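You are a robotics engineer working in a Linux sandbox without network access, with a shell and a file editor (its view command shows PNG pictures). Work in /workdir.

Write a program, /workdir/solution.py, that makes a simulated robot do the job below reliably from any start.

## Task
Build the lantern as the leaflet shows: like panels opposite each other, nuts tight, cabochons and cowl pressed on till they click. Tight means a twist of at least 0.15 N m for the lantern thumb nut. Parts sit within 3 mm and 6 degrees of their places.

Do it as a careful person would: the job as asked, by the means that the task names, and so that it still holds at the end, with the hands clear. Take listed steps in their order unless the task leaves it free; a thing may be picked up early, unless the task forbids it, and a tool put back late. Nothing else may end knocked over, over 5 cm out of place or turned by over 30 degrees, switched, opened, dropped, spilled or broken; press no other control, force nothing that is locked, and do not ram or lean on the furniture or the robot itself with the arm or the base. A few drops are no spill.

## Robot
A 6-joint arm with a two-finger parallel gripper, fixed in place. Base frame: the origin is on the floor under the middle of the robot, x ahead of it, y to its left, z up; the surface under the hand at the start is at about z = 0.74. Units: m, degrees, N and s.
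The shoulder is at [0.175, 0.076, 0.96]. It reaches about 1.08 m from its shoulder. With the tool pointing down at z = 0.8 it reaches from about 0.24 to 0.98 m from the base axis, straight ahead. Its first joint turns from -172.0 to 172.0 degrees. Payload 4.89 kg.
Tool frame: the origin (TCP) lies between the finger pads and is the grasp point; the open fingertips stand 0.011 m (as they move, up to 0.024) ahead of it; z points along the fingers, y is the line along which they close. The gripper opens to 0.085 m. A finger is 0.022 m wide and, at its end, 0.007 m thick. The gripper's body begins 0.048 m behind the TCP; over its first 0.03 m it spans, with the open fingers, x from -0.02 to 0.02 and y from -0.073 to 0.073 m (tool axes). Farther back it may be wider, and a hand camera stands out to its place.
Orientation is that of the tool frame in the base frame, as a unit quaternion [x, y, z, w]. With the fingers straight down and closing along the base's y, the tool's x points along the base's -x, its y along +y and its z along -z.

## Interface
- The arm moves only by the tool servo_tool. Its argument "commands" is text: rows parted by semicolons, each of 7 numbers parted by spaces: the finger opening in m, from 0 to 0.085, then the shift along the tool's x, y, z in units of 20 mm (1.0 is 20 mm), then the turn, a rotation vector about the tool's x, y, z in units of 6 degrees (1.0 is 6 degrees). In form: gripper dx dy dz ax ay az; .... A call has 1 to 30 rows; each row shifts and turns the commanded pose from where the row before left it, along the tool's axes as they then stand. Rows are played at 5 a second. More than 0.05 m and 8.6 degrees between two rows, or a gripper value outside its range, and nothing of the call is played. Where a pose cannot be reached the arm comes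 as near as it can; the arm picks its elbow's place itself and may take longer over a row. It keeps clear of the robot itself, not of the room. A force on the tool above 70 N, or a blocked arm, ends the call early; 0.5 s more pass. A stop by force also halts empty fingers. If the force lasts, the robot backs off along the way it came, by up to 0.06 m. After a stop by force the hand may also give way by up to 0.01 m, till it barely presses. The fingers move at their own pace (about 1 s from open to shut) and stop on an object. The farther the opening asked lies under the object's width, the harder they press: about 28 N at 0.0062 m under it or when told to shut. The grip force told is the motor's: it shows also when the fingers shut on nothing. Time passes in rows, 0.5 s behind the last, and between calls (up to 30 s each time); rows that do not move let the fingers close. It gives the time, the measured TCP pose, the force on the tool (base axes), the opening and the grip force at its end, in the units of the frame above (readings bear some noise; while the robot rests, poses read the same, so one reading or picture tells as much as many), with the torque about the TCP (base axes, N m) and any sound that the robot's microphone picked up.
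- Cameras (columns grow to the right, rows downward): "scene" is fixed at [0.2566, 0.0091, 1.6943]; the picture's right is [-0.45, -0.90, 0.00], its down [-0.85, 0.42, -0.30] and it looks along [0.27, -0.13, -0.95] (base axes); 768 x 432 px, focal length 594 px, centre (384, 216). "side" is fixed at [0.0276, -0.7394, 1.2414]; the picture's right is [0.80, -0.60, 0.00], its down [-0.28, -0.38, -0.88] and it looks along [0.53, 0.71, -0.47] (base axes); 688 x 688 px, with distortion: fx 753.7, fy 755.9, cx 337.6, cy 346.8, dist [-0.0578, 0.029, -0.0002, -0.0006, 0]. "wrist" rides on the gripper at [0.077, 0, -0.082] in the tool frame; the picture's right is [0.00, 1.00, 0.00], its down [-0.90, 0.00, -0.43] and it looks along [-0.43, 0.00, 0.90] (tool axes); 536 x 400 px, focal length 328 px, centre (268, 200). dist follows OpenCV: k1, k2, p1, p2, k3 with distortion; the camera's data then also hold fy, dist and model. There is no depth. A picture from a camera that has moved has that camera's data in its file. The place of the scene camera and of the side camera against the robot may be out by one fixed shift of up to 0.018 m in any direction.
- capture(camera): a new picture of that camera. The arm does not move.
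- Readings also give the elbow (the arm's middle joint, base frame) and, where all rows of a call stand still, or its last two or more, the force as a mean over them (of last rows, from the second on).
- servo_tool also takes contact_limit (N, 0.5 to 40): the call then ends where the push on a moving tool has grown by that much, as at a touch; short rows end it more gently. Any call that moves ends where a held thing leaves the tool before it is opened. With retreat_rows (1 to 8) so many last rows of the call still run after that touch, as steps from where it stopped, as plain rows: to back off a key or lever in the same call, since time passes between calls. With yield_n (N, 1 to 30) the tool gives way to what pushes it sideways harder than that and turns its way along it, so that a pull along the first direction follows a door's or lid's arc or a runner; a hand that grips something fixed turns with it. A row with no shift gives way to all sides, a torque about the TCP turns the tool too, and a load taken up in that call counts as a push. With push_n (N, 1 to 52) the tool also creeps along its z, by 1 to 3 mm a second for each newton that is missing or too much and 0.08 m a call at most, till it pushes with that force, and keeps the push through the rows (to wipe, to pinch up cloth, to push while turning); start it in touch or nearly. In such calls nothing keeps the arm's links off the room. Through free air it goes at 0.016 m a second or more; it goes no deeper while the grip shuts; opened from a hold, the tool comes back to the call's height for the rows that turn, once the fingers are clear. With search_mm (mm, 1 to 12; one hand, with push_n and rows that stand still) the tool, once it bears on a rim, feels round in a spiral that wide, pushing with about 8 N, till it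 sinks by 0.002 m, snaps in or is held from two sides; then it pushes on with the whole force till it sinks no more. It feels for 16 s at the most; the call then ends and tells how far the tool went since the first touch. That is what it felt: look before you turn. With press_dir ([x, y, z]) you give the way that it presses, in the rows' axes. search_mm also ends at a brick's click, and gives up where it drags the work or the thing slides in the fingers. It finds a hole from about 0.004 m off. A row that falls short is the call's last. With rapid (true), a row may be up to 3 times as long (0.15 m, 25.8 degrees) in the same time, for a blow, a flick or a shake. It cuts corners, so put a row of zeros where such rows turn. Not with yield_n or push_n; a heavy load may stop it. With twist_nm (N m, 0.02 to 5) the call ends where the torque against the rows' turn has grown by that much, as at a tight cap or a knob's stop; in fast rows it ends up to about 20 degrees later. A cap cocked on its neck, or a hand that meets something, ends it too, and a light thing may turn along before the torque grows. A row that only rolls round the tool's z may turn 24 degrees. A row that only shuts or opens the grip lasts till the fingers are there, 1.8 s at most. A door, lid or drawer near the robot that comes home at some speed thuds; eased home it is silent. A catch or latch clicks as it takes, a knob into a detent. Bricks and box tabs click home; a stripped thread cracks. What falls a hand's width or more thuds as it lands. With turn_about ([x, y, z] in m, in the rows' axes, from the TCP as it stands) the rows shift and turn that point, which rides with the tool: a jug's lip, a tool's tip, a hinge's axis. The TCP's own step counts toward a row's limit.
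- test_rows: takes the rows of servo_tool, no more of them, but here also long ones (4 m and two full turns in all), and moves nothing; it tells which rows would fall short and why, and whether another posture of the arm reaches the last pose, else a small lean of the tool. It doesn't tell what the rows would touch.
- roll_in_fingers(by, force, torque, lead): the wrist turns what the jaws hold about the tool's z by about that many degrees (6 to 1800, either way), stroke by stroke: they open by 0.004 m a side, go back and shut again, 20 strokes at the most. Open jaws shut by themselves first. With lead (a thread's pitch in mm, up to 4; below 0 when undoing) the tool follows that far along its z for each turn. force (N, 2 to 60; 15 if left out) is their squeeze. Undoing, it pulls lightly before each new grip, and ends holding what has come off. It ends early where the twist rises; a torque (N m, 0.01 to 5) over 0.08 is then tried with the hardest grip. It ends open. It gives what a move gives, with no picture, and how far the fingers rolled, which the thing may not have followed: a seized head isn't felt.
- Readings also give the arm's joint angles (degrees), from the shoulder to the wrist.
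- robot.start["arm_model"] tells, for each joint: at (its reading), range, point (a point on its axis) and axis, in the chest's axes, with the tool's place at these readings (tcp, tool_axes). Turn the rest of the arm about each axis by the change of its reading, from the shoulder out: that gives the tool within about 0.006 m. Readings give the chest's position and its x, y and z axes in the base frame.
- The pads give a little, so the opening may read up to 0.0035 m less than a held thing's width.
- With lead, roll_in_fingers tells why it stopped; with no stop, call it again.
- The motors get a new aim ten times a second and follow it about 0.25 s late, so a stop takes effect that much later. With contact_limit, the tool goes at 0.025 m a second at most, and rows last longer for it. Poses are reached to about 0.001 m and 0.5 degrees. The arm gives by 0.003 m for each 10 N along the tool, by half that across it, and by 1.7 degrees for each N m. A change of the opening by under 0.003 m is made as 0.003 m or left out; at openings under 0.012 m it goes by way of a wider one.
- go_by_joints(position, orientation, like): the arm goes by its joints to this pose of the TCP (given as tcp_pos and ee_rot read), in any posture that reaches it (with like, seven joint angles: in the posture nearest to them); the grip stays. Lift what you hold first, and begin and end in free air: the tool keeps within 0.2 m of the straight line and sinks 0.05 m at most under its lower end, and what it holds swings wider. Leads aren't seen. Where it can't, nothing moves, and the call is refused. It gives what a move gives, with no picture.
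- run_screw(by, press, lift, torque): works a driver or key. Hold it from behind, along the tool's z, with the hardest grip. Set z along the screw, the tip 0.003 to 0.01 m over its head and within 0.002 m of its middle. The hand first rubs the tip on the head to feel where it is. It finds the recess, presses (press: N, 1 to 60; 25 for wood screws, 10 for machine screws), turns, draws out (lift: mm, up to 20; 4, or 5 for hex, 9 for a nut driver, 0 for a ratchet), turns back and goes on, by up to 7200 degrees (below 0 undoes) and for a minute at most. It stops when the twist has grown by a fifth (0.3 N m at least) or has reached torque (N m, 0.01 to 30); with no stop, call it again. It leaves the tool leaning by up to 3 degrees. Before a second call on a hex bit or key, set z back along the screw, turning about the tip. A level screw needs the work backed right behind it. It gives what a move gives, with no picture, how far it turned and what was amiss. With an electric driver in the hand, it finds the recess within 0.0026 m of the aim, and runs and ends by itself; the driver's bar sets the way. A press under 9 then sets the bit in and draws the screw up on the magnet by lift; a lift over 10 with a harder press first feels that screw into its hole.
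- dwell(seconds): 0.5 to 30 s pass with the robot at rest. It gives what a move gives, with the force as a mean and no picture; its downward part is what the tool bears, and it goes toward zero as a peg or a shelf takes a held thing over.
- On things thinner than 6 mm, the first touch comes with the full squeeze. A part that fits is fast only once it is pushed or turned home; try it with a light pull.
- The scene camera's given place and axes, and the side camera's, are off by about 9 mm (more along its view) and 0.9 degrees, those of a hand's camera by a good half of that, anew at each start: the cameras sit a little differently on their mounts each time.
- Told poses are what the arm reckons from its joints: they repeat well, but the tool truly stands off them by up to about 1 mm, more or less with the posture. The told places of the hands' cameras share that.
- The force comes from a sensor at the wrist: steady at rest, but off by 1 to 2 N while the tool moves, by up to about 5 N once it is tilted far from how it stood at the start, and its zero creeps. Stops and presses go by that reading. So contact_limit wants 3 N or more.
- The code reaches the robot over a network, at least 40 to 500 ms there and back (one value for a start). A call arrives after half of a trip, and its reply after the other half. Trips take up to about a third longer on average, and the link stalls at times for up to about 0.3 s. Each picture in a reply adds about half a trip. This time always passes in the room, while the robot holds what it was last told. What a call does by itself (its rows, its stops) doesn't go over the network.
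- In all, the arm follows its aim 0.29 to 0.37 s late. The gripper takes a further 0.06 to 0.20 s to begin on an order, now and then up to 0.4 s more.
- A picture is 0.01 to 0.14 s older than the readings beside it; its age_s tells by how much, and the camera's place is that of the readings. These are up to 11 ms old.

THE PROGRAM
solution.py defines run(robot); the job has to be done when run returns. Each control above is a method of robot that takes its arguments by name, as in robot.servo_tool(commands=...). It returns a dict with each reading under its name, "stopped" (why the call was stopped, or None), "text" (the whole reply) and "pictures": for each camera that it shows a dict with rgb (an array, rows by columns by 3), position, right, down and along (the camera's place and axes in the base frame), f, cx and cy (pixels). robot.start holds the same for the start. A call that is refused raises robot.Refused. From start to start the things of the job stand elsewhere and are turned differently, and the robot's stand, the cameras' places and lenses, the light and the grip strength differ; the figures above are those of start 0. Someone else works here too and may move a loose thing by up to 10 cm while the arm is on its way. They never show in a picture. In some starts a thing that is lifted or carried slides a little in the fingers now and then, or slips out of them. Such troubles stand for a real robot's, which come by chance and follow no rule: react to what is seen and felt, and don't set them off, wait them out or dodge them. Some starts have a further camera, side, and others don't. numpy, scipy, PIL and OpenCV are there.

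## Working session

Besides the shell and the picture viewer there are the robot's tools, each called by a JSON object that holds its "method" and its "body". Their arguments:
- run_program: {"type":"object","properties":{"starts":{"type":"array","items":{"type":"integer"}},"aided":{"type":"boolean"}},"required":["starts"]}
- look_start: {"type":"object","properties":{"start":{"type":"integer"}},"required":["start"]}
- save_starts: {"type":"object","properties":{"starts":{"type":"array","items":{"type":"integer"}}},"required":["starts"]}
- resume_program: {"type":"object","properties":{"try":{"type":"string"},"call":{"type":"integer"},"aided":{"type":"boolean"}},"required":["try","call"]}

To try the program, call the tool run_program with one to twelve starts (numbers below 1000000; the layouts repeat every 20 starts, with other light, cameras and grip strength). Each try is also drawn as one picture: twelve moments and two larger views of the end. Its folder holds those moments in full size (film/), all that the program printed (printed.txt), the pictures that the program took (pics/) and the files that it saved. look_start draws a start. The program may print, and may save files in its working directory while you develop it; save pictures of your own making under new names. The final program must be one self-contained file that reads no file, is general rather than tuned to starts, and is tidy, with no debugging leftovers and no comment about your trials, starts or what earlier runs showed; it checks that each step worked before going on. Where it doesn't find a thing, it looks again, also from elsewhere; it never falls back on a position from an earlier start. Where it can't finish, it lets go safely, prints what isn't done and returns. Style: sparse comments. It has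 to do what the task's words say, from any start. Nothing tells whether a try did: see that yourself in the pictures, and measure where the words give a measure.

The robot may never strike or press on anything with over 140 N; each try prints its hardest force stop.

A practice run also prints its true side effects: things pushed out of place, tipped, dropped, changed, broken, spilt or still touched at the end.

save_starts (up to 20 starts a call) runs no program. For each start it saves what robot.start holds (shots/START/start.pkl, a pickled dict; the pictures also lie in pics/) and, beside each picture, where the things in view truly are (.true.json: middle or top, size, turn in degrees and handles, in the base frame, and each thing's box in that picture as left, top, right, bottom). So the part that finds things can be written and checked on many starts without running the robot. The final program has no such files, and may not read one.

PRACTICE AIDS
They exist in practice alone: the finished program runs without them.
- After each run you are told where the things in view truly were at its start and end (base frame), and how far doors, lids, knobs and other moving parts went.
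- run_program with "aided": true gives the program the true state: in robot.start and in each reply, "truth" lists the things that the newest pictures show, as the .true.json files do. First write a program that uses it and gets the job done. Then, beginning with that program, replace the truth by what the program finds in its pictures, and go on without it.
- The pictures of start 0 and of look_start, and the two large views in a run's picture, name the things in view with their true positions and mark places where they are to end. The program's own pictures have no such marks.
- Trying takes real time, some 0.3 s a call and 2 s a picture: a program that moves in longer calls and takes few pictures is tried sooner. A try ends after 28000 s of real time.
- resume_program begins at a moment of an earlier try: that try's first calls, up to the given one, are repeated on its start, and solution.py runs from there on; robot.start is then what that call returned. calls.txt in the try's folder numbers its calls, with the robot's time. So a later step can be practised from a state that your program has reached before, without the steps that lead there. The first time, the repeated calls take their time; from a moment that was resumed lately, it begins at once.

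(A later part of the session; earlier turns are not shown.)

```bash
cd /workdir/w; ls; wc -l src/*.py; cat src/a_shapes.py
```

```text
T.pkl
a.png
ann.py
b.png
build.sh
col.py
dev.py
dev2.py
dev3.py
dump.py
e1.py
e2.py
e3.py
e4.py
g1.py
geo.py
m0.png
m1.png
m2.png
m3.png
mkres.py
mkx.py
mm.py
mont.py
mount0.pkl
mounts.pkl
o0.txt
o1.txt
par0.pkl
px.py
px0.pkl
px1.pkl
src
src_011
src_015
src_018
src_019
stock0.pkl
stock1.pkl
sub.py
t1.py
t10.py
t11.py
t12.py
t13.py
t14.py
t15.py
t16.py
t17.py
t18.py
t19.py
t2.py
t20.py
t21.py
t22.py
t23.py
t24.py
t25.py
t26.py
t27.py
t28.py
t29.py
t3.py
t30.py
t31.py
t32.py
t4.py
t5.py
t6.py
t7.py
t8.py
t9.py
x_a.py
x_b.py
x_drop.py
x_res.py
x_side.py
xlib.py
  220 src/a_shapes.py
  258 src/b_vision.py
  386 src/c_find.py
  178 src/d_arm.py
  795 src/e_job.py
    6 src/z_dev.py
 1843 total
"""Builds the lantern kit, guided by the wrist camera and the wrist force.

Lengths are in mm, angles in degrees and forces in N, except at the robot's interface.
"""
from collections import namedtuple
from functools import cache, cached_property
from itertools import islice, product, takewhile

import cv2
import numpy as np
from scipy.ndimage import grey_erosion
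from scipy.optimize import least_squares
from scipy.spatial import ConvexHull
from scipy.spatial.transform import Rotation
from scipy.stats import siegelslopes

UP = np.array([0.0, 0.0, 1.0])
CORNERS = np.array([(1, 1), (-1, 1), (-1, -1), (1, -1)], float)
SIDES = np.array([(1, 0), (0, 1), (-1, 0), (0, -1)], float)


def turn(axis, angle):
    return Rotation.from_euler(axis, angle, degrees=True).as_matrix()


def twist(vector):
    return Rotation.from_rotvec(vector, degrees=True).as_matrix()


def turn_between(rot, new_rot):
    return Rotation.from_matrix(rot.T @ new_rot).as_rotvec(degrees=True)


def heading(rot):
    return np.degrees(np.arctan2(rot[1, 0], rot[0, 0]))


def wrap(angle, period=360):
    return (angle + period / 2) % period - period / 2


def norm(v):
    return np.linalg.norm(v, axis=-1)


# ---------------------------------------------------------------- shapes

def edge(a, b, left, right):
    """Rows of point, tangent and the normals of the two faces that meet there."""
    n = max(1, round(norm(b - a) / 2))
    points = a + (b - a) * (np.arange(n)[:, None] + 0.5) / n
    return np.hstack([points, np.tile([*(b - a) / norm(b - a), *left, *right], (n, 1))])


def ring(radius, z, at=(0, 0), n=32):
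    a = (np.arange(n) + 0.5) * 2 * np.pi / n
    return np.column_stack([at[0] + radius * np.cos(a), at[1] + radius * np.sin(a), np.full(n, z)])


def mark(loop, facing=UP):
    """The outline of a hole or a pocket in a face."""
    return np.vstack([edge(a, b, facing, facing) for a, b in zip(loop, np.roll(loop, 1, 0))])


def moved_edges(edges, pose):
    return np.hstack([pose.world(edges[:, :3]), (edges[:, 3:].reshape(-1, 3) @ pose.rot.T).reshape(-1, 9)])


class Solid:
    """A convex solid."""

    def __init__(self, corners):
        self.corners = np.array(corners, float)
        hull = ConvexHull(self.corners)
        normals = hull.equations[:, :3]
        self.planes = np.unique(hull.equations.round(5), axis=0)
        self.edges = np.vstack([
            edge(*self.corners[np.delete(hull.simplices[i], k)], normals[i], normals[j])
            for i, row in enumerate(hull.neighbors) for k, j in enumerate(row)
            if j > i and normals[i] @ normals[j] < 0.9999])
        self.middle = self.corners.mean(0)
        self.reach = norm(self.corners - self.middle).max()

    def moved(self, pose):
        return Solid(pose.world(self.corners))

    def distance(self, points):
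        return (points @ self.planes[:, :3].T + self.planes[:, 3]).max(1)

    def hides(self, points, eye, grow):
        ray = eye - points
        hidden = norm(np.cross(ray, self.middle - points)) < (self.reach + grow) * norm(ray)
        height = points[hidden] @ self.planes[:, :3].T + self.planes[:, 3] - grow
        slope = ray[hidden] @ self.planes[:, :3].T + 1e-9
        t = -height / slope
        hidden[hidden] = np.where(slope < 0, t, 0).max(1).clip(0) < np.where(slope > 0, t, 1).min(1)
        return hidden


def block(x, y, z):
    return Solid([(a, b, c) for a in x for b in y for c in z])


def box(half_x, half_y, z0, z1):
    return block((-half_x, half_x), (-half_y, half_y), (z0, z1))


def lathe(*profile, at=(0, 0), n=32):
    return Solid(np.vstack([ring(r, z, at, n) for r, z in profile]))


class Shape:
    def __init__(self, colour, solids, marks=()):
        self.colour = colour
        self.solids, self.marks = solids, list(marks)
        self.edges = np.vstack([s.edges for s in solids] + self.marks)
        self.corners = np.vstack([s.corners for s in solids])
        self.skin = self.edges[np.unique(self.edges[:, :3] // 2.5, axis=0, return_index=True)[1], :3]
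        self.middle = (self.corners.min(0) + self.corners.max(0)) / 2
        self.reach = norm(self.corners - self.middle).max()
        main = solids[0]
        picks = main.edges[np.linspace(0, len(main.edges) - 1, 60).astype(int), :3]
        self.inside = main.middle + (picks - main.middle) * np.resize([0.8, 0.55, 0.7], 60)[:, None]


def dome(radius, height, z, start):
    angles = np.radians(np.arange(start, 86, 21))
    return lathe(*zip(radius * np.cos(angles), z + height * np.sin(angles)), n=24)


ROD_PITCH, RING_PITCH = 45, 44
PLATE, TRAY, RACK, SOCKET_FLOOR = 14, 14, 18, 4
SHAPES = {
    'base': Shape('brass', [box(62.1, 62.1, -PLATE, -0.6), lathe((13, -0.6), (13, 21.9))]
                  + [lathe((2.9, -0.6), (2.9, 98.9), at=c * ROD_PITCH, n=12) for c in CORNERS],
                  [mark(ring(5, 21.9, n=16))] + [mark(ring(13.3, -0.6, c * ROD_PITCH, 4)) for c in CORNERS]),
    'cup': Shape('copper', [lathe((21.9, 10), (21.9, 19.6)), lathe((4.8, 0), (4.8, 10), n=12)], [mark(ring(20, 19.6))]),
    'light': Shape('white', [lathe((18.8, 0), (18.8, 15.6))]),
    'post': Shape('black', [box(8, 8, 0, 88)]),
    'panel': Shape('metal', [box(39.5, 0.6, 0, 83)]),
    'roof': Shape('copper', [box(58, 58, 0, 2), lathe((20.6, 2), (20.6, 22.7))],
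                  [mark(ring(17, 22.7))] + [mark(ring(3.6, 2, c * ROD_PITCH, 12)) for c in CORNERS]),
    'nut': Shape('brass', [lathe((12, 4), (12, 14)), lathe((6.8, 0), (6.8, 4), n=20)],
                 [mark(ring(3.2, 14, n=12)), mark(ring(3.2, 0, n=12), -UP)]),
    'cabochon': Shape('blue', [dome(7.1, 3.7, 11.3, 0), lathe((8, 0), (8, 11.2), n=24)]),
    'cowl': Shape('brass', [lathe((23.8, 5.8), (23.8, 13.4), (3, 25.5)), lathe((16.8, 0), (16.8, 5.8)),
                            dome(6.8, 6.8, 31, -84)]),
}


class Thing:
    """A shape at a pose."""

    def __init__(self, kind, pos, rot=None, shape=None):
        self.kind = kind
        self.shape = shape or SHAPES[kind]
        self.pos = np.array(pos, float)
        self.rot = np.eye(3) if rot is None else rot
        self.metal = None
        self.doubtful = False

    def at(self, pos, rot=None):
        return Thing(self.kind, pos, self.rot if rot is None else rot, self.shape)

    def spun(self, axis, angle):
        """The thing turned about one of its own axes through its middle."""
        rot = self.rot @ turn(axis, angle)
        return self.at(self.middle - rot @ self.shape.middle, rot)

    def carried_by(self, pos, rot):
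        return self.at(pos + rot @ self.pos, rot @ self.rot)

    def seen_from(self, pos, rot):
        return self.at((self.pos - pos) @ rot, rot.T @ self.rot)

    def world(self, points):
        return points @ self.rot.T + self.pos

    def local(self, points):
        return (points - self.pos) @ self.rot

    @property
    def middle(self):
        return self.world(self.shape.middle)

    @property
    def tilt(self):
        return np.degrees(np.arccos(np.clip(self.rot[2, 2], -1, 1)))

    @property
    def upright(self):
        return self.tilt < 8 and (self.kind != 'panel' or abs(self.rot[2, 0]) < 0.05)

    @property
    def bottom(self):
        return self.world(self.shape.corners)[:, 2].min()

    @property
    def top(self):
        return self.world(self.shape.corners)[:, 2].max()

    def hides(self, points, eye, grow):
        points, eye = self.local(points), self.local(eye)
        return np.any([s.hides(points, eye, grow) for s in self.shape.solids], axis=0)

    def distance(self, points):
        return np.min([s.distance(self.local(points)) for s in self.shape.solids], axis=0)

    def outline(self, eye):
        """Points and tangents of the edges that show from eye."""
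        e = self.shape.edges
        sight = self.local(eye) - e[:, :3]
        left, right = (sight * e[:, 6:9]).sum(1) > 0, (sight * e[:, 9:]).sum(1) > 0
        bend = (e[:, 6:9] * e[:, 9:]).sum(1)
        e = e[(left != right) | (left & ((bend < 0.6) | (bend > 0.99995)))]
        points, tangents = self.world(e[:, :3]), e[:, 3:6] @ self.rot.T
        shown = ~self.hides(points, eye, -0.2)
        return points[shown], tangents[shown]
```

```bash
cd /workdir/w; cat src/b_vision.py
```

```text
# ---------------------------------------------------------------- the hand

CAMERA_AT = np.array([77.0, 0.0, -82.0])
CAMERA_ALONG = np.array([-0.43, 0.0, 0.903])
DOWN = np.diag([-1.0, 1.0, -1.0])


def tip_reach(opening):
    """How far the fingertips stand ahead of the TCP; they swing on a parallelogram."""
    return np.sqrt(57.5 ** 2 - (opening / 2 - 5.5) ** 2) - 33


def tool(yaw, tilt=0):
    """The tool's axes; a tilt over 0 raises the camera's side."""
    return turn('z', yaw) @ DOWN @ turn('y', tilt)


def finger_corners(inner, outer):
    tip, y = tip_reach(inner), outer / 2
    parts = [(11, [(inner / 2, tip), (y + 7.5, tip), (y + 7.5, tip - 46), (inner / 2, tip - 46)]),
             (9, [(y + 6, tip - 13), (y + 9, tip - 15), (y + 14, tip - 38), (y + 6, tip - 46)]),
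             (19, [(y + 4, tip - 48), (y + 20, tip - 40), (y + 27, tip - 46), (73, -48), (73, -80), (y + 4, -80)])]
    return [np.array([(x, side * y, z) for x in (-half, half) for y, z in outline])
            for half, outline in parts for side in (1, -1)]


@cache
def fingers(opening):
    return Shape('black', [Solid(c) for c in finger_corners(opening, opening)])


@cache
def swept_hand(inner, outer):
    """The room that the hand takes up as it comes in along its z and closes from outer to inner."""
    solids = [Solid(np.vstack([c, c - 60 * UP])) for c in finger_corners(inner, outer)]
    return Shape('black', solids + [box(20, 73, -110, -48), lathe((62, -330), (62, -120), (40, -72), n=12),
                                    block((30, 100), (-32, 32), (-130, -62))])


def clearance(hand, things):
    gaps = [50]
    for thing in things:
        if norm(thing.middle - hand.middle) < thing.shape.reach + hand.shape.reach:
            gaps.append(hand.distance(thing.world(thing.shape.skin)).min())
            gaps.append(thing.distance(hand.world(hand.shape.corners)).min())
    return min(gaps)


# ---------------------------------------------------------------- pictures

TABLE_GREEN = np.array([60, 76, 64])


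def white_balance(views):
    """The gains that give the table its usual green."""
    pixels = np.vstack([cv2.blur(view.rgb, (8, 8))[::8, ::8].reshape(-1, 3) for view in views])
    r, g, b = pixels.T
    table = pixels[(g > 0.96 * r) & (g > 0.9 * b) & (g > 25) & (g < 130)]
    gains = TABLE_GREEN / np.median(table, axis=0) if len(table) else np.ones(3)
    return (gains / gains[1]) ** 0.9


def colour_classes(rgb, gains):
    rgb = cv2.GaussianBlur(rgb, (0, 0), 0.7)
    r, g, b = np.moveaxis(rgb * gains + 6, 2, 0)
    red, blue, light = np.log(r / g), np.log(b / g), np.maximum(np.maximum(r, g), b)
    dark, glare = light < 42, rgb[..., 0] > 230
    copper = ~dark & ((red > 0.26 - 0.12 * blue) | (glare & (red > 0.1) & (red > -0.7 * blue)))
    brass = ~dark & ~copper & (((red > 0.05) & ((blue < -1.25) | (0.9 * g - b > 38))) | (glare & (blue < -0.12)))
    green = (red < -0.08) & (blue < 0.05) & (light > 20)
    classes = dict(copper=copper, brass=brass, metal=brass | copper, green=green, black=dark & ~green,
                   white=(light > 70) & (red > -0.08) & (red < 0.19) & (abs(blue) < 0.24),
                   blue=(blue > 0.2) & (red < -0.1) & (b > 28),
                   wood=~dark & ~copper & ~brass & (red > 0.08) & (blue < -0.24))
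    return {name: mask.astype(np.uint8) for name, mask in classes.items()}


def sample(image, uv, how=cv2.INTER_LINEAR):
    uv = np.asarray(uv, np.float32)
    if not uv.size:
        return np.zeros(uv.shape[:-1] + image.shape[2:], image.dtype)
    flat = uv.reshape(-1, uv.shape[-2], 2)
    return cv2.remap(image, flat, None, how).reshape(uv.shape[:-1] + image.shape[2:])


class View:
    """A wrist picture. mount corrects the camera's told place (mm) and axes (degrees), gains its colour cast."""

    def __init__(self, picture, mount, gains, hand):
        self.mount, self.gains, self.hand = mount, gains, hand
        self.told_eye = 1000 * np.array(picture['position'])
        self.told_axes = Rotation.from_matrix(np.array([picture[k] for k in ('right', 'down', 'along')]).T).as_matrix()
        self.focal = picture['f']
        self.centre = np.array([picture['cx'], picture['cy']]) - 0.5
        self.rgb = np.asarray(picture['rgb'], np.float32)
        self.size = np.array(self.rgb.shape[1::-1])
        self.tone = 16 * np.sqrt(cv2.GaussianBlur(self.rgb, (0, 0), 0.6) + 12)
        gx, gy = (cv2.Sobel(self.tone, -1, *order, scale=1 / 8) for order in ((1, 0), (0, 1)))
        xx, yy, xy = (cv2.GaussianBlur(p.sum(2), (0, 0), 0.6) for p in (gx * gx, gy * gy, gx * gy))
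        self.grain = np.dstack([xx - yy, 2 * xy]) / (xx + yy + 30)[..., None]

    @cached_property
    def colours(self):
        return colour_classes(self.rgb, self.gains)

    def camera(self, mount=None):
        mount = self.mount if mount is None else mount
        return self.told_eye + self.told_axes @ mount[:3], self.told_axes @ twist(mount[3:])

    def project(self, points, mount=None):
        eye, axes = self.camera(mount)
        q = (points - eye) @ axes
        return self.centre + self.focal * q[..., :2] / q[..., 2:].clip(1)

    def shows(self, points, others=()):
        uv, eye = self.project(points), self.camera()[0]
        shown = ((uv > 3) & (uv < self.size - 4)).all(1)
        for other in (self.hand, *others):
            ray = eye - points[shown]
            if (norm(np.cross(ray, other.middle - points[shown])) < other.shape.reach * norm(ray)).any():
                shown[shown] = ~other.hides(points[shown], eye, 0.4)
        return shown

    def edges_of(self, thing, others=()):
        """The thing's visible edge points, with their pixels and their normals in the picture."""
        points, tangents = thing.outline(self.camera()[0])
        uv = self.project(points)
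        keep = np.unique((uv // 2.5) @ [1, 4096], return_index=True)[1]
        keep = keep[self.shows(points[keep], others)]
        points, uv = points[keep], uv[keep]
        along = self.project(points + 0.1 * tangents[keep]) - uv
        return points, uv, along[:, ::-1] * [1, -1] / (norm(along)[:, None] + 1e-9)

    def agreement(self, uv, normals):
        """How well the picture's edges at uv run across the normals, from -1 to 1."""
        nx, ny = normals.T
        return (sample(self.grain, uv) * np.column_stack([nx * nx - ny * ny, 2 * nx * ny])).sum(-1)

    def nearest_edges(self, uv, normals, reach):
        steps = np.arange(-reach - 1, reach + 1.01, 0.25)
        line = uv[:, None] + steps[:, None] * normals[:, None]
        along = normals[:, None, ::-1] * [1, -1]
        profile = sum(sample(self.tone, line + k * along, cv2.INTER_CUBIC) for k in (-1, 0, 1)) / 3
        rise, steps = norm(profile[:, 6:] - profile[:, :-6]), steps[4:-4]
        peak = (rise[:, 1:-1] >= rise[:, :-2]) & (rise[:, 1:-1] > rise[:, 2:])
        merit = peak * rise[:, 1:-1] * np.exp(-0.5 * (steps / reach) ** 2)
        best = merit.argmax(1)
        return uv + steps[best, None] * normals, merit.max(1) > 5


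# ---------------------------------------------------------------- fitting

def refine(thing, views, others, slack, reaches=(2.5, 1.5, 1.2), mount=None):
    """Lays the thing's edges on the pictures' edges.

    slack is how far the pose may be out: shifts along and turns about the base frame's axes, 0 for fixed.
    If the cameras' mount is given, it is fitted too, in place.
    """
    slack = np.concatenate([slack, np.zeros(6) if mount is None else [8, 8, 8, 1, 1, 1]])
    free, x = slack > 0, np.zeros(12)
    first_mount = views[0].mount.copy()

    def posed(x):
        rot = twist(x[3:6])
        return thing.at(thing.middle + x[:3] + rot @ (thing.pos - thing.middle), rot @ thing.rot)

    def misses(values):
        y = np.zeros(12)
        y[free] = values
        now = posed(y)
        return np.concatenate([((view.project(now.world(points), first_mount + y[6:]) - found) * normals).sum(1)
                               for view, points, found, normals in matches])

    for reach in reaches:
        now, matches = posed(x), []
        for view in views:
            points, uv, normals = view.edges_of(now, others)
            if len(points):
                found, good = view.nearest_edges(uv, normals, reach)
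                matches.append((view, now.local(points[good]), found[good], normals[good]))
        if sum(len(m[1]) for m in matches) < 12:
            break
        values = x[free]
        slopes = np.column_stack([misses(values + 0.01 * e) for e in np.eye(len(values))])
        miss = misses(values)
        slopes, step = (slopes - miss[:, None]) / 0.01, np.zeros(len(values))
        for _ in range(6):
            weighted = slopes.T / (1 + ((miss + slopes @ step) / (0.3 * reach)) ** 2)
            step = -np.linalg.solve(weighted @ slopes + np.diag(2 / slack[free] ** 2),
                                    weighted @ miss + 2 * values / slack[free] ** 2)
        x[free] = values + step
        if mount is not None:
            mount[:] = first_mount + x[6:]
    return posed(x)


def scan(thing, views, others, shifts):
    """Scores the thing at each of the shifts: its edges' agreement, its share of the right colour, the points used."""
    edges, colour, count, inside_count = np.zeros(len(shifts)), np.zeros(len(shifts)), 0, 0
    for view in views:
        points, _, normals = view.edges_of(thing, others)
        stride = 1 + len(points) * len(shifts) // 150000
        if len(points):
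            edges += stride * view.agreement(view.project(points[::stride] + shifts[:, None]), normals[::stride]).sum(1)
            count += len(points)
        inside = thing.world(thing.shape.inside)
        inside = inside[view.shows(inside, others)]
        if len(inside):
            colour += sample(view.colours[thing.shape.colour], view.project(inside + shifts[:, None]),
                             cv2.INTER_NEAREST).sum(1)
            inside_count += len(inside)
    return edges / (count + 10), colour / (inside_count + 1), count


def merit(edges, colour):
    return edges * np.minimum(1, 0.2 + 1.1 * colour)


def score(thing, views, others):
    edges, colour, _ = scan(thing, views, others, np.zeros((1, 3)))
    return merit(edges, colour)[0]


def grid(reach, step):
    a = np.arange(-round(reach / step), round(reach / step) + 1) * step
    shifts = np.stack(np.meshgrid(a, a, [0.0]), -1).reshape(-1, 3)
    return shifts[norm(shifts) <= reach + 1e-6]


def best_of(guesses, views, others, shifts, keep=1):
    """The best few of the guesses, each at its best shift."""
    ranked = []
    for guess in guesses:
        merits = merit(*scan(guess, views, others, shifts)[:2])
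        ranked.append((merits.max(), guess.at(guess.pos + shifts[merits.argmax()])))
    return [thing for _, thing in sorted(ranked, key=lambda r: -r[0])[:keep]]


def calibrate(base, views):
    """Fits the camera's mount to views of the base from several sides. Returns the base's pose."""
    mount, marks, sightings = views[0].mount, base.shape.corners[::5], []
    for view in views:
        if view.shows(base.world(marks)).mean() > 0.7:
            guess = best_of([base.at(base.pos, turn('z', a) @ base.rot) for a in (-1.5, 0, 1.5)], [view], [], grid(36, 1.5))[0]
            seen = refine(guess, [view], [], [3, 3, 10, 1, 1, 1], (8, 6, 4, 2.5, 1.5))
            if score(seen, [view], []) > 0.3:
                sightings.append((view, view.project(seen.world(marks))))

    def misses(x):
        points = base.at(base.pos + x[:3], turn('z', x[3]) @ base.rot).world(marks)
        return np.concatenate([(v.project(points, x[4:]) - uv).ravel() for v, uv in sightings] + [x[4:7] / 2, x[7:] * 4])

    x = least_squares(misses, np.r_[0, 0, 0, 0, mount], loss='soft_l1').x
    mount[:] = x[4:]
    base = base.at(base.pos + x[:3], turn('z', x[3]) @ base.rot)
    return refine(base, views, [], [2, 2, 2, 0, 0, 1], (2.5, 1.5, 1.2, 1.2, 1.2), mount)
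```

```bash
cd /workdir/w; cat src/c_find.py
```

```text
# ---------------------------------------------------------------- finding things

CELL = 2.0
FIELD = np.stack(np.meshgrid(np.arange(160, 1000, CELL), np.arange(-860, 560, CELL), indexing='ij'), -1)
SHOULDER = np.array([60.0, 0.0, 960.0])
IN_REACH = norm(FIELD - SHOULDER[:2]) < 1000
BODY = 345  # how near to the base axis the hand can work

# Per kind: the height and the radius at which its colour shows best, and the tilts at which it can come to rest.
LOOKS = {'base': (0, 55, ()), 'roof': (2, 50, ()), 'cowl': (15, 22, (125,)), 'cup': (10, 19, (30, 90, 180)),
         'light': (14, 16, (90,)), 'nut': (11, 10, (42, 90, 180)), 'cabochon': (11, 6, (90, 135, 180)),
         'post': (70, 8, (90,)), 'panel': (35, 24, (90,))}
TALL = ('post', 'panel')
TABLE = Shape('green', [block((0, 1500), (-900, 900), (-50, 0))])
SURE, LIKELY = 0.47, 0.36


def cell_of(xy):
    index = ((xy - FIELD[0, 0]) / CELL).round().astype(int).clip(0, np.array(FIELD.shape[:2]) - 1)
    return index[..., 0], index[..., 1]


def footprint(things, above):
    """A map of the cells under the things that rise above a height."""
    mask = np.zeros(FIELD.shape[:2], np.uint8)
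    for corners in (thing.world(solid.corners) for thing in things for solid in thing.shape.solids):
        if corners[:, 2].max() > above:
            cells = ((corners[:, :2] - FIELD[0, 0]) / CELL).round().astype(np.int32)
            cv2.fillConvexPoly(mask, cv2.convexHull(cells[:, ::-1].copy()), 1)
    return mask > 0


def depth_in(mask):
    return CELL * cv2.distanceTransform(np.pad(mask.astype(np.uint8), 1), cv2.DIST_L2, 5)[1:-1, 1:-1]


def coverage(views, colour, z, covered=()):
    """A map of the level z: the share of the views that show the colour at each cell."""
    points = np.dstack([FIELD, np.full(FIELD.shape[:2], z)])
    hits, seen = np.zeros((2, *FIELD.shape[:2]), np.float32)
    for view in views:
        free = np.ones(view.size[::-1], np.uint8)
        for thing in (view.hand, *covered):
            for solid in thing.shape.solids:
                uv = view.project(thing.world(solid.corners)).clip(-5000, 5000)
                cv2.fillConvexPoly(free, cv2.convexHull(uv.round().astype(np.int32)), 0)
        free, uv = cv2.erode(free, np.ones((5, 5), np.uint8)), view.project(points)
        hits += sample(view.colours[colour] * free, uv, cv2.INTER_NEAREST)
        seen += sample(free, uv, cv2.INTER_NEAREST)
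    return hits / (seen + 0.2)


def disc(radius):
    a = np.arange(-int(radius / CELL), int(radius / CELL) + 1) * CELL
    return (np.hypot(*np.meshgrid(a, a)) <= radius).astype(np.uint8)


def spots(cover, radius, most):
    """The places where the map holds a patch of about that radius, best first."""
    inner, outer = (cv2.filter2D(cover, -1, disc(r) / disc(r).sum()) for r in (radius, 1.6 * radius + 4))
    response = inner - outer
    places = []
    while len(places) < most and response.max() > 0.07:
        places.append(FIELD[np.unravel_index(response.argmax(), response.shape)])
        response[norm(FIELD - places[-1]) < 1.3 * radius + 3] = 0
    return places


def without_large(cover, size):
    """The map without the patches that are longer than size."""
    _, labels, boxes, _ = cv2.connectedComponentsWithStats((cover > 0.5).astype(np.uint8))
    large = np.r_[False, CELL * boxes[1:, 2:4].max(1) > size][labels]
    return cover * (1 - cv2.dilate(large.astype(np.uint8), disc(10)))


def outlines(mask, opening):
    mask = cv2.morphologyEx(mask.astype(np.uint8), cv2.MORPH_OPEN, disc(opening))
    contours = cv2.findContours(mask, cv2.RETR_EXTERNAL, cv2.CHAIN_APPROX_SIMPLE)[0]
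    return [FIELD[c[:, 0, 1], c[:, 0, 0]].astype(np.float32) for c in sorted(contours, key=cv2.contourArea, reverse=True)]


def slab(sides, thickness):
    return Shape('wood', [block((sides[0], -sides[2]), (sides[1], -sides[3]), (-thickness, 0))])


def fit_tray(box, table, thickness, views, covered):
    """Draws each side of a rough box in to its edge."""
    middle, size, angle = box
    sides = np.tile(size, 2) / 2
    tray = Thing('tray', [*middle, table + thickness], turn('z', angle), slab(sides, thickness))
    for steps in (np.arange(-8, 4.1, 1), np.arange(-1.5, 1.6, 0.5)):
        for side in np.eye(4):
            guesses = [Thing('tray', tray.pos, tray.rot, slab(sides + step * side, thickness)) for step in steps]
            sides = sides + steps[np.argmax([score(guess, views, covered) for guess in guesses])] * side
        tray.shape = slab(sides, thickness)
        tray = refine(tray, views, covered, [1, 1, 0, 0, 0, 1])
    return tray


def find_trays(views, table, covered):
    trays = []
    for outline in outlines(coverage(views, 'wood', table + TRAY, covered) > 0.55, 4):
        box = _, size, _ = cv2.minAreaRect(outline)
        if 150 < min(size) and max(size) < 340 and cv2.contourArea(outline) > 0.45 * size[0] * size[1]:
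            fits = [fit_tray(box, table, thickness, views, covered) for thickness in (TRAY, RACK)]
            trays.append(max(fits, key=lambda tray: score(tray, views, covered)))
    return trays


def find_leaflet(views, table):
    """The leaflet, as a wedge that leans back from the near edge of its white."""
    for outline in outlines(coverage(views, 'white', table) > 0.5, 4)[:1]:
        hull = cv2.approxPolyDP(cv2.convexHull(outline), 4, True)[:, 0].astype(float)
        feet = [(a, b) for a, b in zip(hull, np.roll(hull, 1, 0)) if abs(b[1] - a[1]) > 200]
        if feet:
            a, b = sorted(min(feet, key=lambda f: f[0][0] + f[1][0]), key=lambda p: p[1])
            half = max(215, norm(b - a) / 2)
            wedge = Solid([(x, y, z) for y in (-half, half) for x, z in ((0, 0), (190, 0), (148, 260))])
            yaw = np.degrees(np.arctan2(a[0] - b[0], b[1] - a[1]))
            return [Thing('leaflet', [*(a + b) / 2, table], turn('z', yaw), Shape('white', [wedge]))]
    return []


def resting(kind, xy, rot, level):
    thing = Thing(kind, [0, 0, 0], rot)
    return thing.at([*(xy - thing.middle[:2]), level - thing.bottom])


def foot_towards(part, point):
    """A toppled post or panel looks alike at both ends; its foot is taken to be the end nearer to point."""
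    other = part.spun('x', 180)
    return other if part.kind in TALL and part.tilt > 50 and norm(other.pos - point) < norm(part.pos - point) else part


def metal_of(panel, views, others):
    counts = {'brass': 0, 'copper': 0}
    for view in views:
        inside = panel.world(panel.shape.inside)
        uv = view.project(inside[view.shows(inside, others)])
        for metal in counts:
            counts[metal] += int(sample(view.colours[metal], uv, cv2.INTER_NEAREST).sum())
    return max(counts, key=counts.get)


def clutter(points, views, others):
    """The share of the points that every view of them shows against something other than bare table or tray."""
    seen, bare = np.zeros((2, len(points)), bool)
    for view in views:
        shown = view.shows(points, others)
        seen |= shown
        bare |= shown & (sample(view.colours['wood'] | view.colours['green'], view.project(points), cv2.INTER_NEAREST) > 0)
    return (seen & ~bare).mean()


class Bench:
    """What is known of the table and of the things on it."""

    def __init__(self):
        self.table = 740.0
        self.base = None
        self.fitted = []
        self.loose = []
        self.trays = []
        self.scenery = []
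        self.elbow_room = None
        self.front = None

    def top(self):
        """The table top. Till its front edge has been looked for, it is taken to reach back past the robot."""
        x, yaw = self.front or (-400, 0)
        return Thing('table', [x, 0, self.table], turn('z', yaw), TABLE)

    def lantern(self):
        return [self.base] + [part.carried_by(self.base.pos, self.base.rot) for part in self.fitted] if self.base else []

    def whole(self):
        """The lantern as it stands now, as one thing."""
        solids = [s.moved(part) for part in self.fitted for s in part.shape.solids]
        marks = [moved_edges(m, part) for part in self.fitted for m in part.shape.marks]
        return Thing('base', self.base.pos, self.base.rot,
                     Shape('brass', self.base.shape.solids + solids, self.base.shape.marks + marks))

    def others(self, than=None):
        return [t for t in self.lantern() + self.loose + self.trays if t is not than]

    def level(self, xy):
        """The height of what a thing at xy would stand on."""
        tops = [(t, t.pos[2] + 2 * (t.kind == 'roof')) for t in self.others()
                if t.kind in ('tray', 'base', 'roof') and t.tilt < 5]
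        return max([z for t, z in tops if t.distance(np.array([[*xy, z - 1]]))[0] < 0] + [self.table])

    def standing(self, kind, xy):
        """The upright poses of a thing at xy: in its socket on a tray, or free."""
        poses = []
        if kind in ('cup', 'post', 'panel') and self.trays:
            rack = min(self.trays, key=lambda t: norm(t.pos[:2] - xy))
            poses += [resting(kind, xy, turn('z', a) @ rack.rot, self.table + SOCKET_FLOOR) for a in (0, 90)]
        if kind not in ('cup', 'panel'):
            yaws = {'roof': range(0, 90, 4), 'post': range(0, 90, 10)}.get(kind, [0])
            poses += [resting(kind, xy, turn('z', a), self.level(xy)) for a in yaws]
        return poses

    def lying(self, kind, xy):
        """The poses of a thing at xy that leans or has tipped over."""
        if kind in TALL:
            return [resting(kind, xy, turn('z', a) @ turn('x', tilt), self.table + z)
                    for a in range(0, 360, 8) for tilt in range(10, 91, 8) for z in (0, RACK)]
        return [resting(kind, xy, turn('z', a) @ turn('x', tilt), self.level(xy))
                for tilt in LOOKS[kind][2] for a in range(0, 360, 360 if tilt == 180 else 15)]

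    def settle(self, thing, views, others, reaches=(2.5, 1.5, 1.2)):
        """Refines a pose in the ways in which such a thing is free to lie."""
        slack = np.array([2, 2, 0.5, 0, 0, 3.0 * (thing.kind in ('base', 'roof', 'post', 'panel'))])
        if not thing.upright and thing.tilt < 172:
            slack[2:] = 3, 6, 6, 10
        elif thing.kind == 'panel':
            slack[3:5] = 0.2 + 3 * abs(thing.rot[:2, 0])
        return refine(thing, views, others, slack, reaches)

    def way_up(self, thing, views, others):
        """Settles the near ties: a fallen panel is almost square, and a nut's boss shows only faintly."""
        if thing.kind == 'panel' and not thing.upright:
            poses = [self.settle(thing.spun('y', a), views, others, (4, 2.5, 1.5, 1.2)) for a in (0, 90)]
            best = max(poses, key=lambda pose: score(pose, views, others))
            return best.spun('x', 180 * (best.tilt > 90))
        if thing.kind != 'nut' or 8 < thing.tilt < 172:
            return thing
        poses = [resting('nut', thing.middle[:2], turn('y', tilt), thing.bottom) for tilt in (0, 180)]
        upright, flipped = (self.settle(best_of([p], views, others, grid(3, 0.6))[0], views, others) for p in poses)
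        log('  way up', round(score(upright, views, others) - score(flipped, views, others), 2))
        return upright if score(upright, views, others) - score(flipped, views, others) > 0.12 else flipped

    def identify(self, kind, xy, views, others, reach, tipped=True):
        """The pose of a thing of that kind near xy that best explains the views, and its score."""
        views = [v for v in views if v.shows(np.array([[*xy, self.table + 20]]))[0]]
        best, best_score = None, 0
        # Many things are black, so one view of a post is not enough.
        for poses in (self.standing, self.lying)[:1 + tipped] if len(views) > (kind == 'post') else []:
            wide = tipped and kind in TALL
            for guess in best_of(poses(kind, xy), views, others, grid(reach, max(1, reach / 7)), 10 if wide else 5):
                thing = self.settle(guess, views, others, (8, 6, 4, 2.5, 1.5, 1.2)[0 if wide else 2:])
                good = score(thing, views, others) + 0.03 * (thing.tilt < 5)
                if good > best_score:
                    best, best_score = thing, good
            if best_score > 0.62:
                break
        return best and self.way_up(best, views, others), best_score

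    def find_base(self, views):
        best, best_score = None, 0.25
        for xy in spots(coverage(views, 'brass', self.table + PLATE), LOOKS['base'][1], 3):
            guesses = [Thing('base', [*xy, self.table + PLATE], turn('z', a)) for a in range(0, 90, 4)]
            guess = best_of(guesses, views, [], grid(12, 2))[0]
            base = refine(guess, views, [], [4, 4, 8, 0, 0, 3], (6, 4, 2.5, 1.5))
            if score(base, views, []) > best_score:
                best, best_score = base, score(base, views, [])
        return best

    def slots(self, views, most):
        """Where panels seem to stand on the trays. They are too thin to be found by their colour."""
        places, merits = [], []
        steps = np.stack(np.meshgrid(np.arange(-108, 109, 4), np.arange(-130, 131, 1.5), [0]), -1).reshape(-1, 3)
        for tray in self.trays:
            for guess in self.standing('panel', tray.pos[:2]):
                shifts = steps @ guess.rot.T
                merits.extend(merit(*scan(guess, views, [tray], shifts)[:2]))
                places.extend(guess.pos[:2] + shifts[:, :2])
        places, merits, best = np.array(places), np.array(merits), []
        while len(best) < most and merits.any():
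            best.append(places[merits.argmax()])
            merits[norm(places - best[-1]) < 35] = 0
        return best

    def covers(self, kind, views, heights):
        """A map of where the kind's colour shows at any of the heights over the table, apart from known things."""
        colour = SHAPES[kind].colour
        known = [t for t in self.others() + self.scenery
                 if t.kind not in ('tray', 'base', 'roof') or colour in (t.shape.colour, 'metal') and t.kind != 'tray']
        return np.max([coverage(views, colour, self.table + z, known) for z in heights], axis=0) * IN_REACH

    def patches(self, kind, views, most):
        """Where things of the kind seem to be on the table, the trays or the roof."""
        height, radius, _ = LOOKS[kind]
        cover = self.covers(kind, views, (height, height + TRAY))
        places = spots(without_large(cover, 2 * SHAPES[kind].reach + 55), radius, most)
        for roof in (t for t in self.lantern() if t.kind == 'roof'):
            on_top = [t for t in self.lantern() if t.top > roof.pos[2] + 8 and t.kind not in ('base', 'roof')]
            cover = coverage(views, SHAPES[kind].colour, roof.pos[2] + height, on_top)
            places += spots(cover * (norm(FIELD - roof.pos[:2]) < 75), radius, 3)
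        return places

    def toppled(self, kind, views):
        """The middles of the patches that a tall part would make, however it lies or leans."""
        boxes = [cv2.minAreaRect(o) for o in outlines(self.covers(kind, views, range(2, 70, 8)) > 0.75, 2)]
        return [np.array(middle) for middle, size, _ in boxes if 25 < max(size) < 150][:4]

    def sightings(self, kind, views, wanted):
        """Rounds of poses and scores; toppled posts and panels are looked for only if too few stand."""
        places = self.slots(views, 2 * wanted + 3) if kind == 'panel' else self.patches(kind, views, 2 * wanted + 3)
        yield [self.identify(kind, xy, views, self.others(), max(7, LOOKS[kind][1] / 4), kind not in TALL)
               for xy in places]
        if kind in TALL:
            yield [self.identify(kind, xy, views, self.others(), 18) for xy in self.toppled(kind, views)]

    def is_new(self, thing):
        spacing = 60 if thing.kind == 'panel' else max(12, LOOKS[thing.kind][1])
        return all(norm(thing.middle - t.middle) > (spacing if t.kind == thing.kind else 12) for t in self.others())

    def take_stock(self, kind, views, wanted):
        """Adds up to wanted things of that kind to the loose ones. Tipped ones get a closer look before they are taken."""
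        for found in self.sightings(kind, views, wanted) if wanted > 0 else []:
            for thing, good in sorted(found, key=lambda f: -f[1]):
                log('  found', kind, thing.pos, round(thing.tilt), round(good, 2), self.is_new(thing)) if good > 0.3 else 0
                if good > LIKELY and (good > SURE or kind not in TALL and 8 < thing.tilt < 172) and self.is_new(thing):
                    thing.metal = metal_of(thing, views, self.others()) if kind == 'panel' else None
                    self.loose.append(thing)
                    wanted -= 1
                    if not wanted:
                        return

    def map_table(self, views):
        trays = find_trays(views, self.table, self.lantern() + self.scenery)
        if len(trays) >= len(self.trays):
            self.trays = trays
        self.elbow_room = depth_in(coverage(views, 'green', self.table) > 0.45)

    def map_front(self, views):
        bare = coverage(views, 'green', self.table) > 0.45
        self.elbow_room = depth_in(bare | (self.elbow_room > 0))
        bare = cv2.morphologyEx(bare.astype(np.uint8), cv2.MORPH_OPEN, disc(12))
        seen = bare.any(0)
        if seen.sum() > 100:
            slope, x = siegelslopes(FIELD[bare.argmax(0)[seen], 0, 0], FIELD[0, seen, 1])
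            self.front = x, -np.degrees(np.arctan(slope))


# ---------------------------------------------------------------- sliding a fallen panel

STRIDE, NOTCH = 4, 7.5
LENGTH, OVERHANG = 83, 21
PRESS_POINTS = np.array([(x, 0, LENGTH / 2 + z) for x in range(-26, 27, 13) for z in range(-28, 29, 14)])


def flat_panel(x, y, yaw, level):
    return resting('panel', np.array([x, y]), turn('z', yaw + 90) @ turn('x', 90), level)


def overhangs(support):
    """The poses (x, y, yaw) of a flat panel with an end out over a side of the support."""
    for angle in (0, 90, 180, 270):
        rot, corners = support.rot @ turn('z', angle), support.shape.corners @ turn('z', angle)
        for y in np.arange(corners[:, 1].min() + 32, corners[:, 1].max() - 32, 16):
            xy = (support.pos + rot @ [corners[:, 0].max() + OVERHANG - LENGTH / 2, y, 0])[:2]
            if norm(FIELD[cell_of(xy)] - xy) < CELL:
                yield *xy, heading(rot)


def slide_path(start, goals, blocked, footing):
    """The cheapest way over a lattice of poses from start to one of the goals, which are priced, and each step's cost."""
    i, j = cell_of(start[:2])
    lattice = np.s_[i % STRIDE::STRIDE, j % STRIDE::STRIDE]
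    around = np.stack(np.meshgrid(*[np.arange(-64, 65, CELL)] * 2, indexing='ij'), -1)
    shapes = [(abs(around @ turn('z', yaw)[:2, :2]) < [45, 43]).all(-1) for yaw in start[2] + np.arange(0, 180, NOTCH)]
    costs = np.array([cv2.filter2D(blocked.astype(np.float32), -1, shape.astype(np.float32))[lattice].clip(0)
                      for shape in shapes]) + 8 * (15 - footing[lattice]).clip(0)
    unit = np.array([STRIDE * CELL, STRIDE * CELL, NOTCH])
    costs, origin = np.moveaxis(costs, 0, -1), np.array([i // STRIDE, j // STRIDE, 0])

    def node(pose):
        return tuple((origin + ((pose - start) / unit).round().astype(int)) % costs.shape)

    ends = {node(goal): goal for goal in goals}
    to_go = np.full(costs.shape, 1e9)
    for end, goal in ends.items():
        to_go[end] = costs[end] + goals[goal]
    moves = np.array(list(product((-1, 0, 1), repeat=3)))
    for _ in range(130):
        to_go = np.minimum(to_go, costs + grey_erosion(to_go, structure=-norm(moves).reshape(3, 3, 3), mode='wrap'))
    path = [start]
    while node(path[-1]) not in ends and len(path) < 130:
        path.append(path[-1] + unit * min(moves, key=lambda m: to_go[node(path[-1] + unit * m)] + norm(m) + 1e9 * (not m.any())))
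    if node(path[-1]) in ends:
        path.append(path[-1] + wrap(ends[node(path[-1])] - path[-1], 180))
    return np.array(path), np.array([costs[node(pose)] for pose in path])
```

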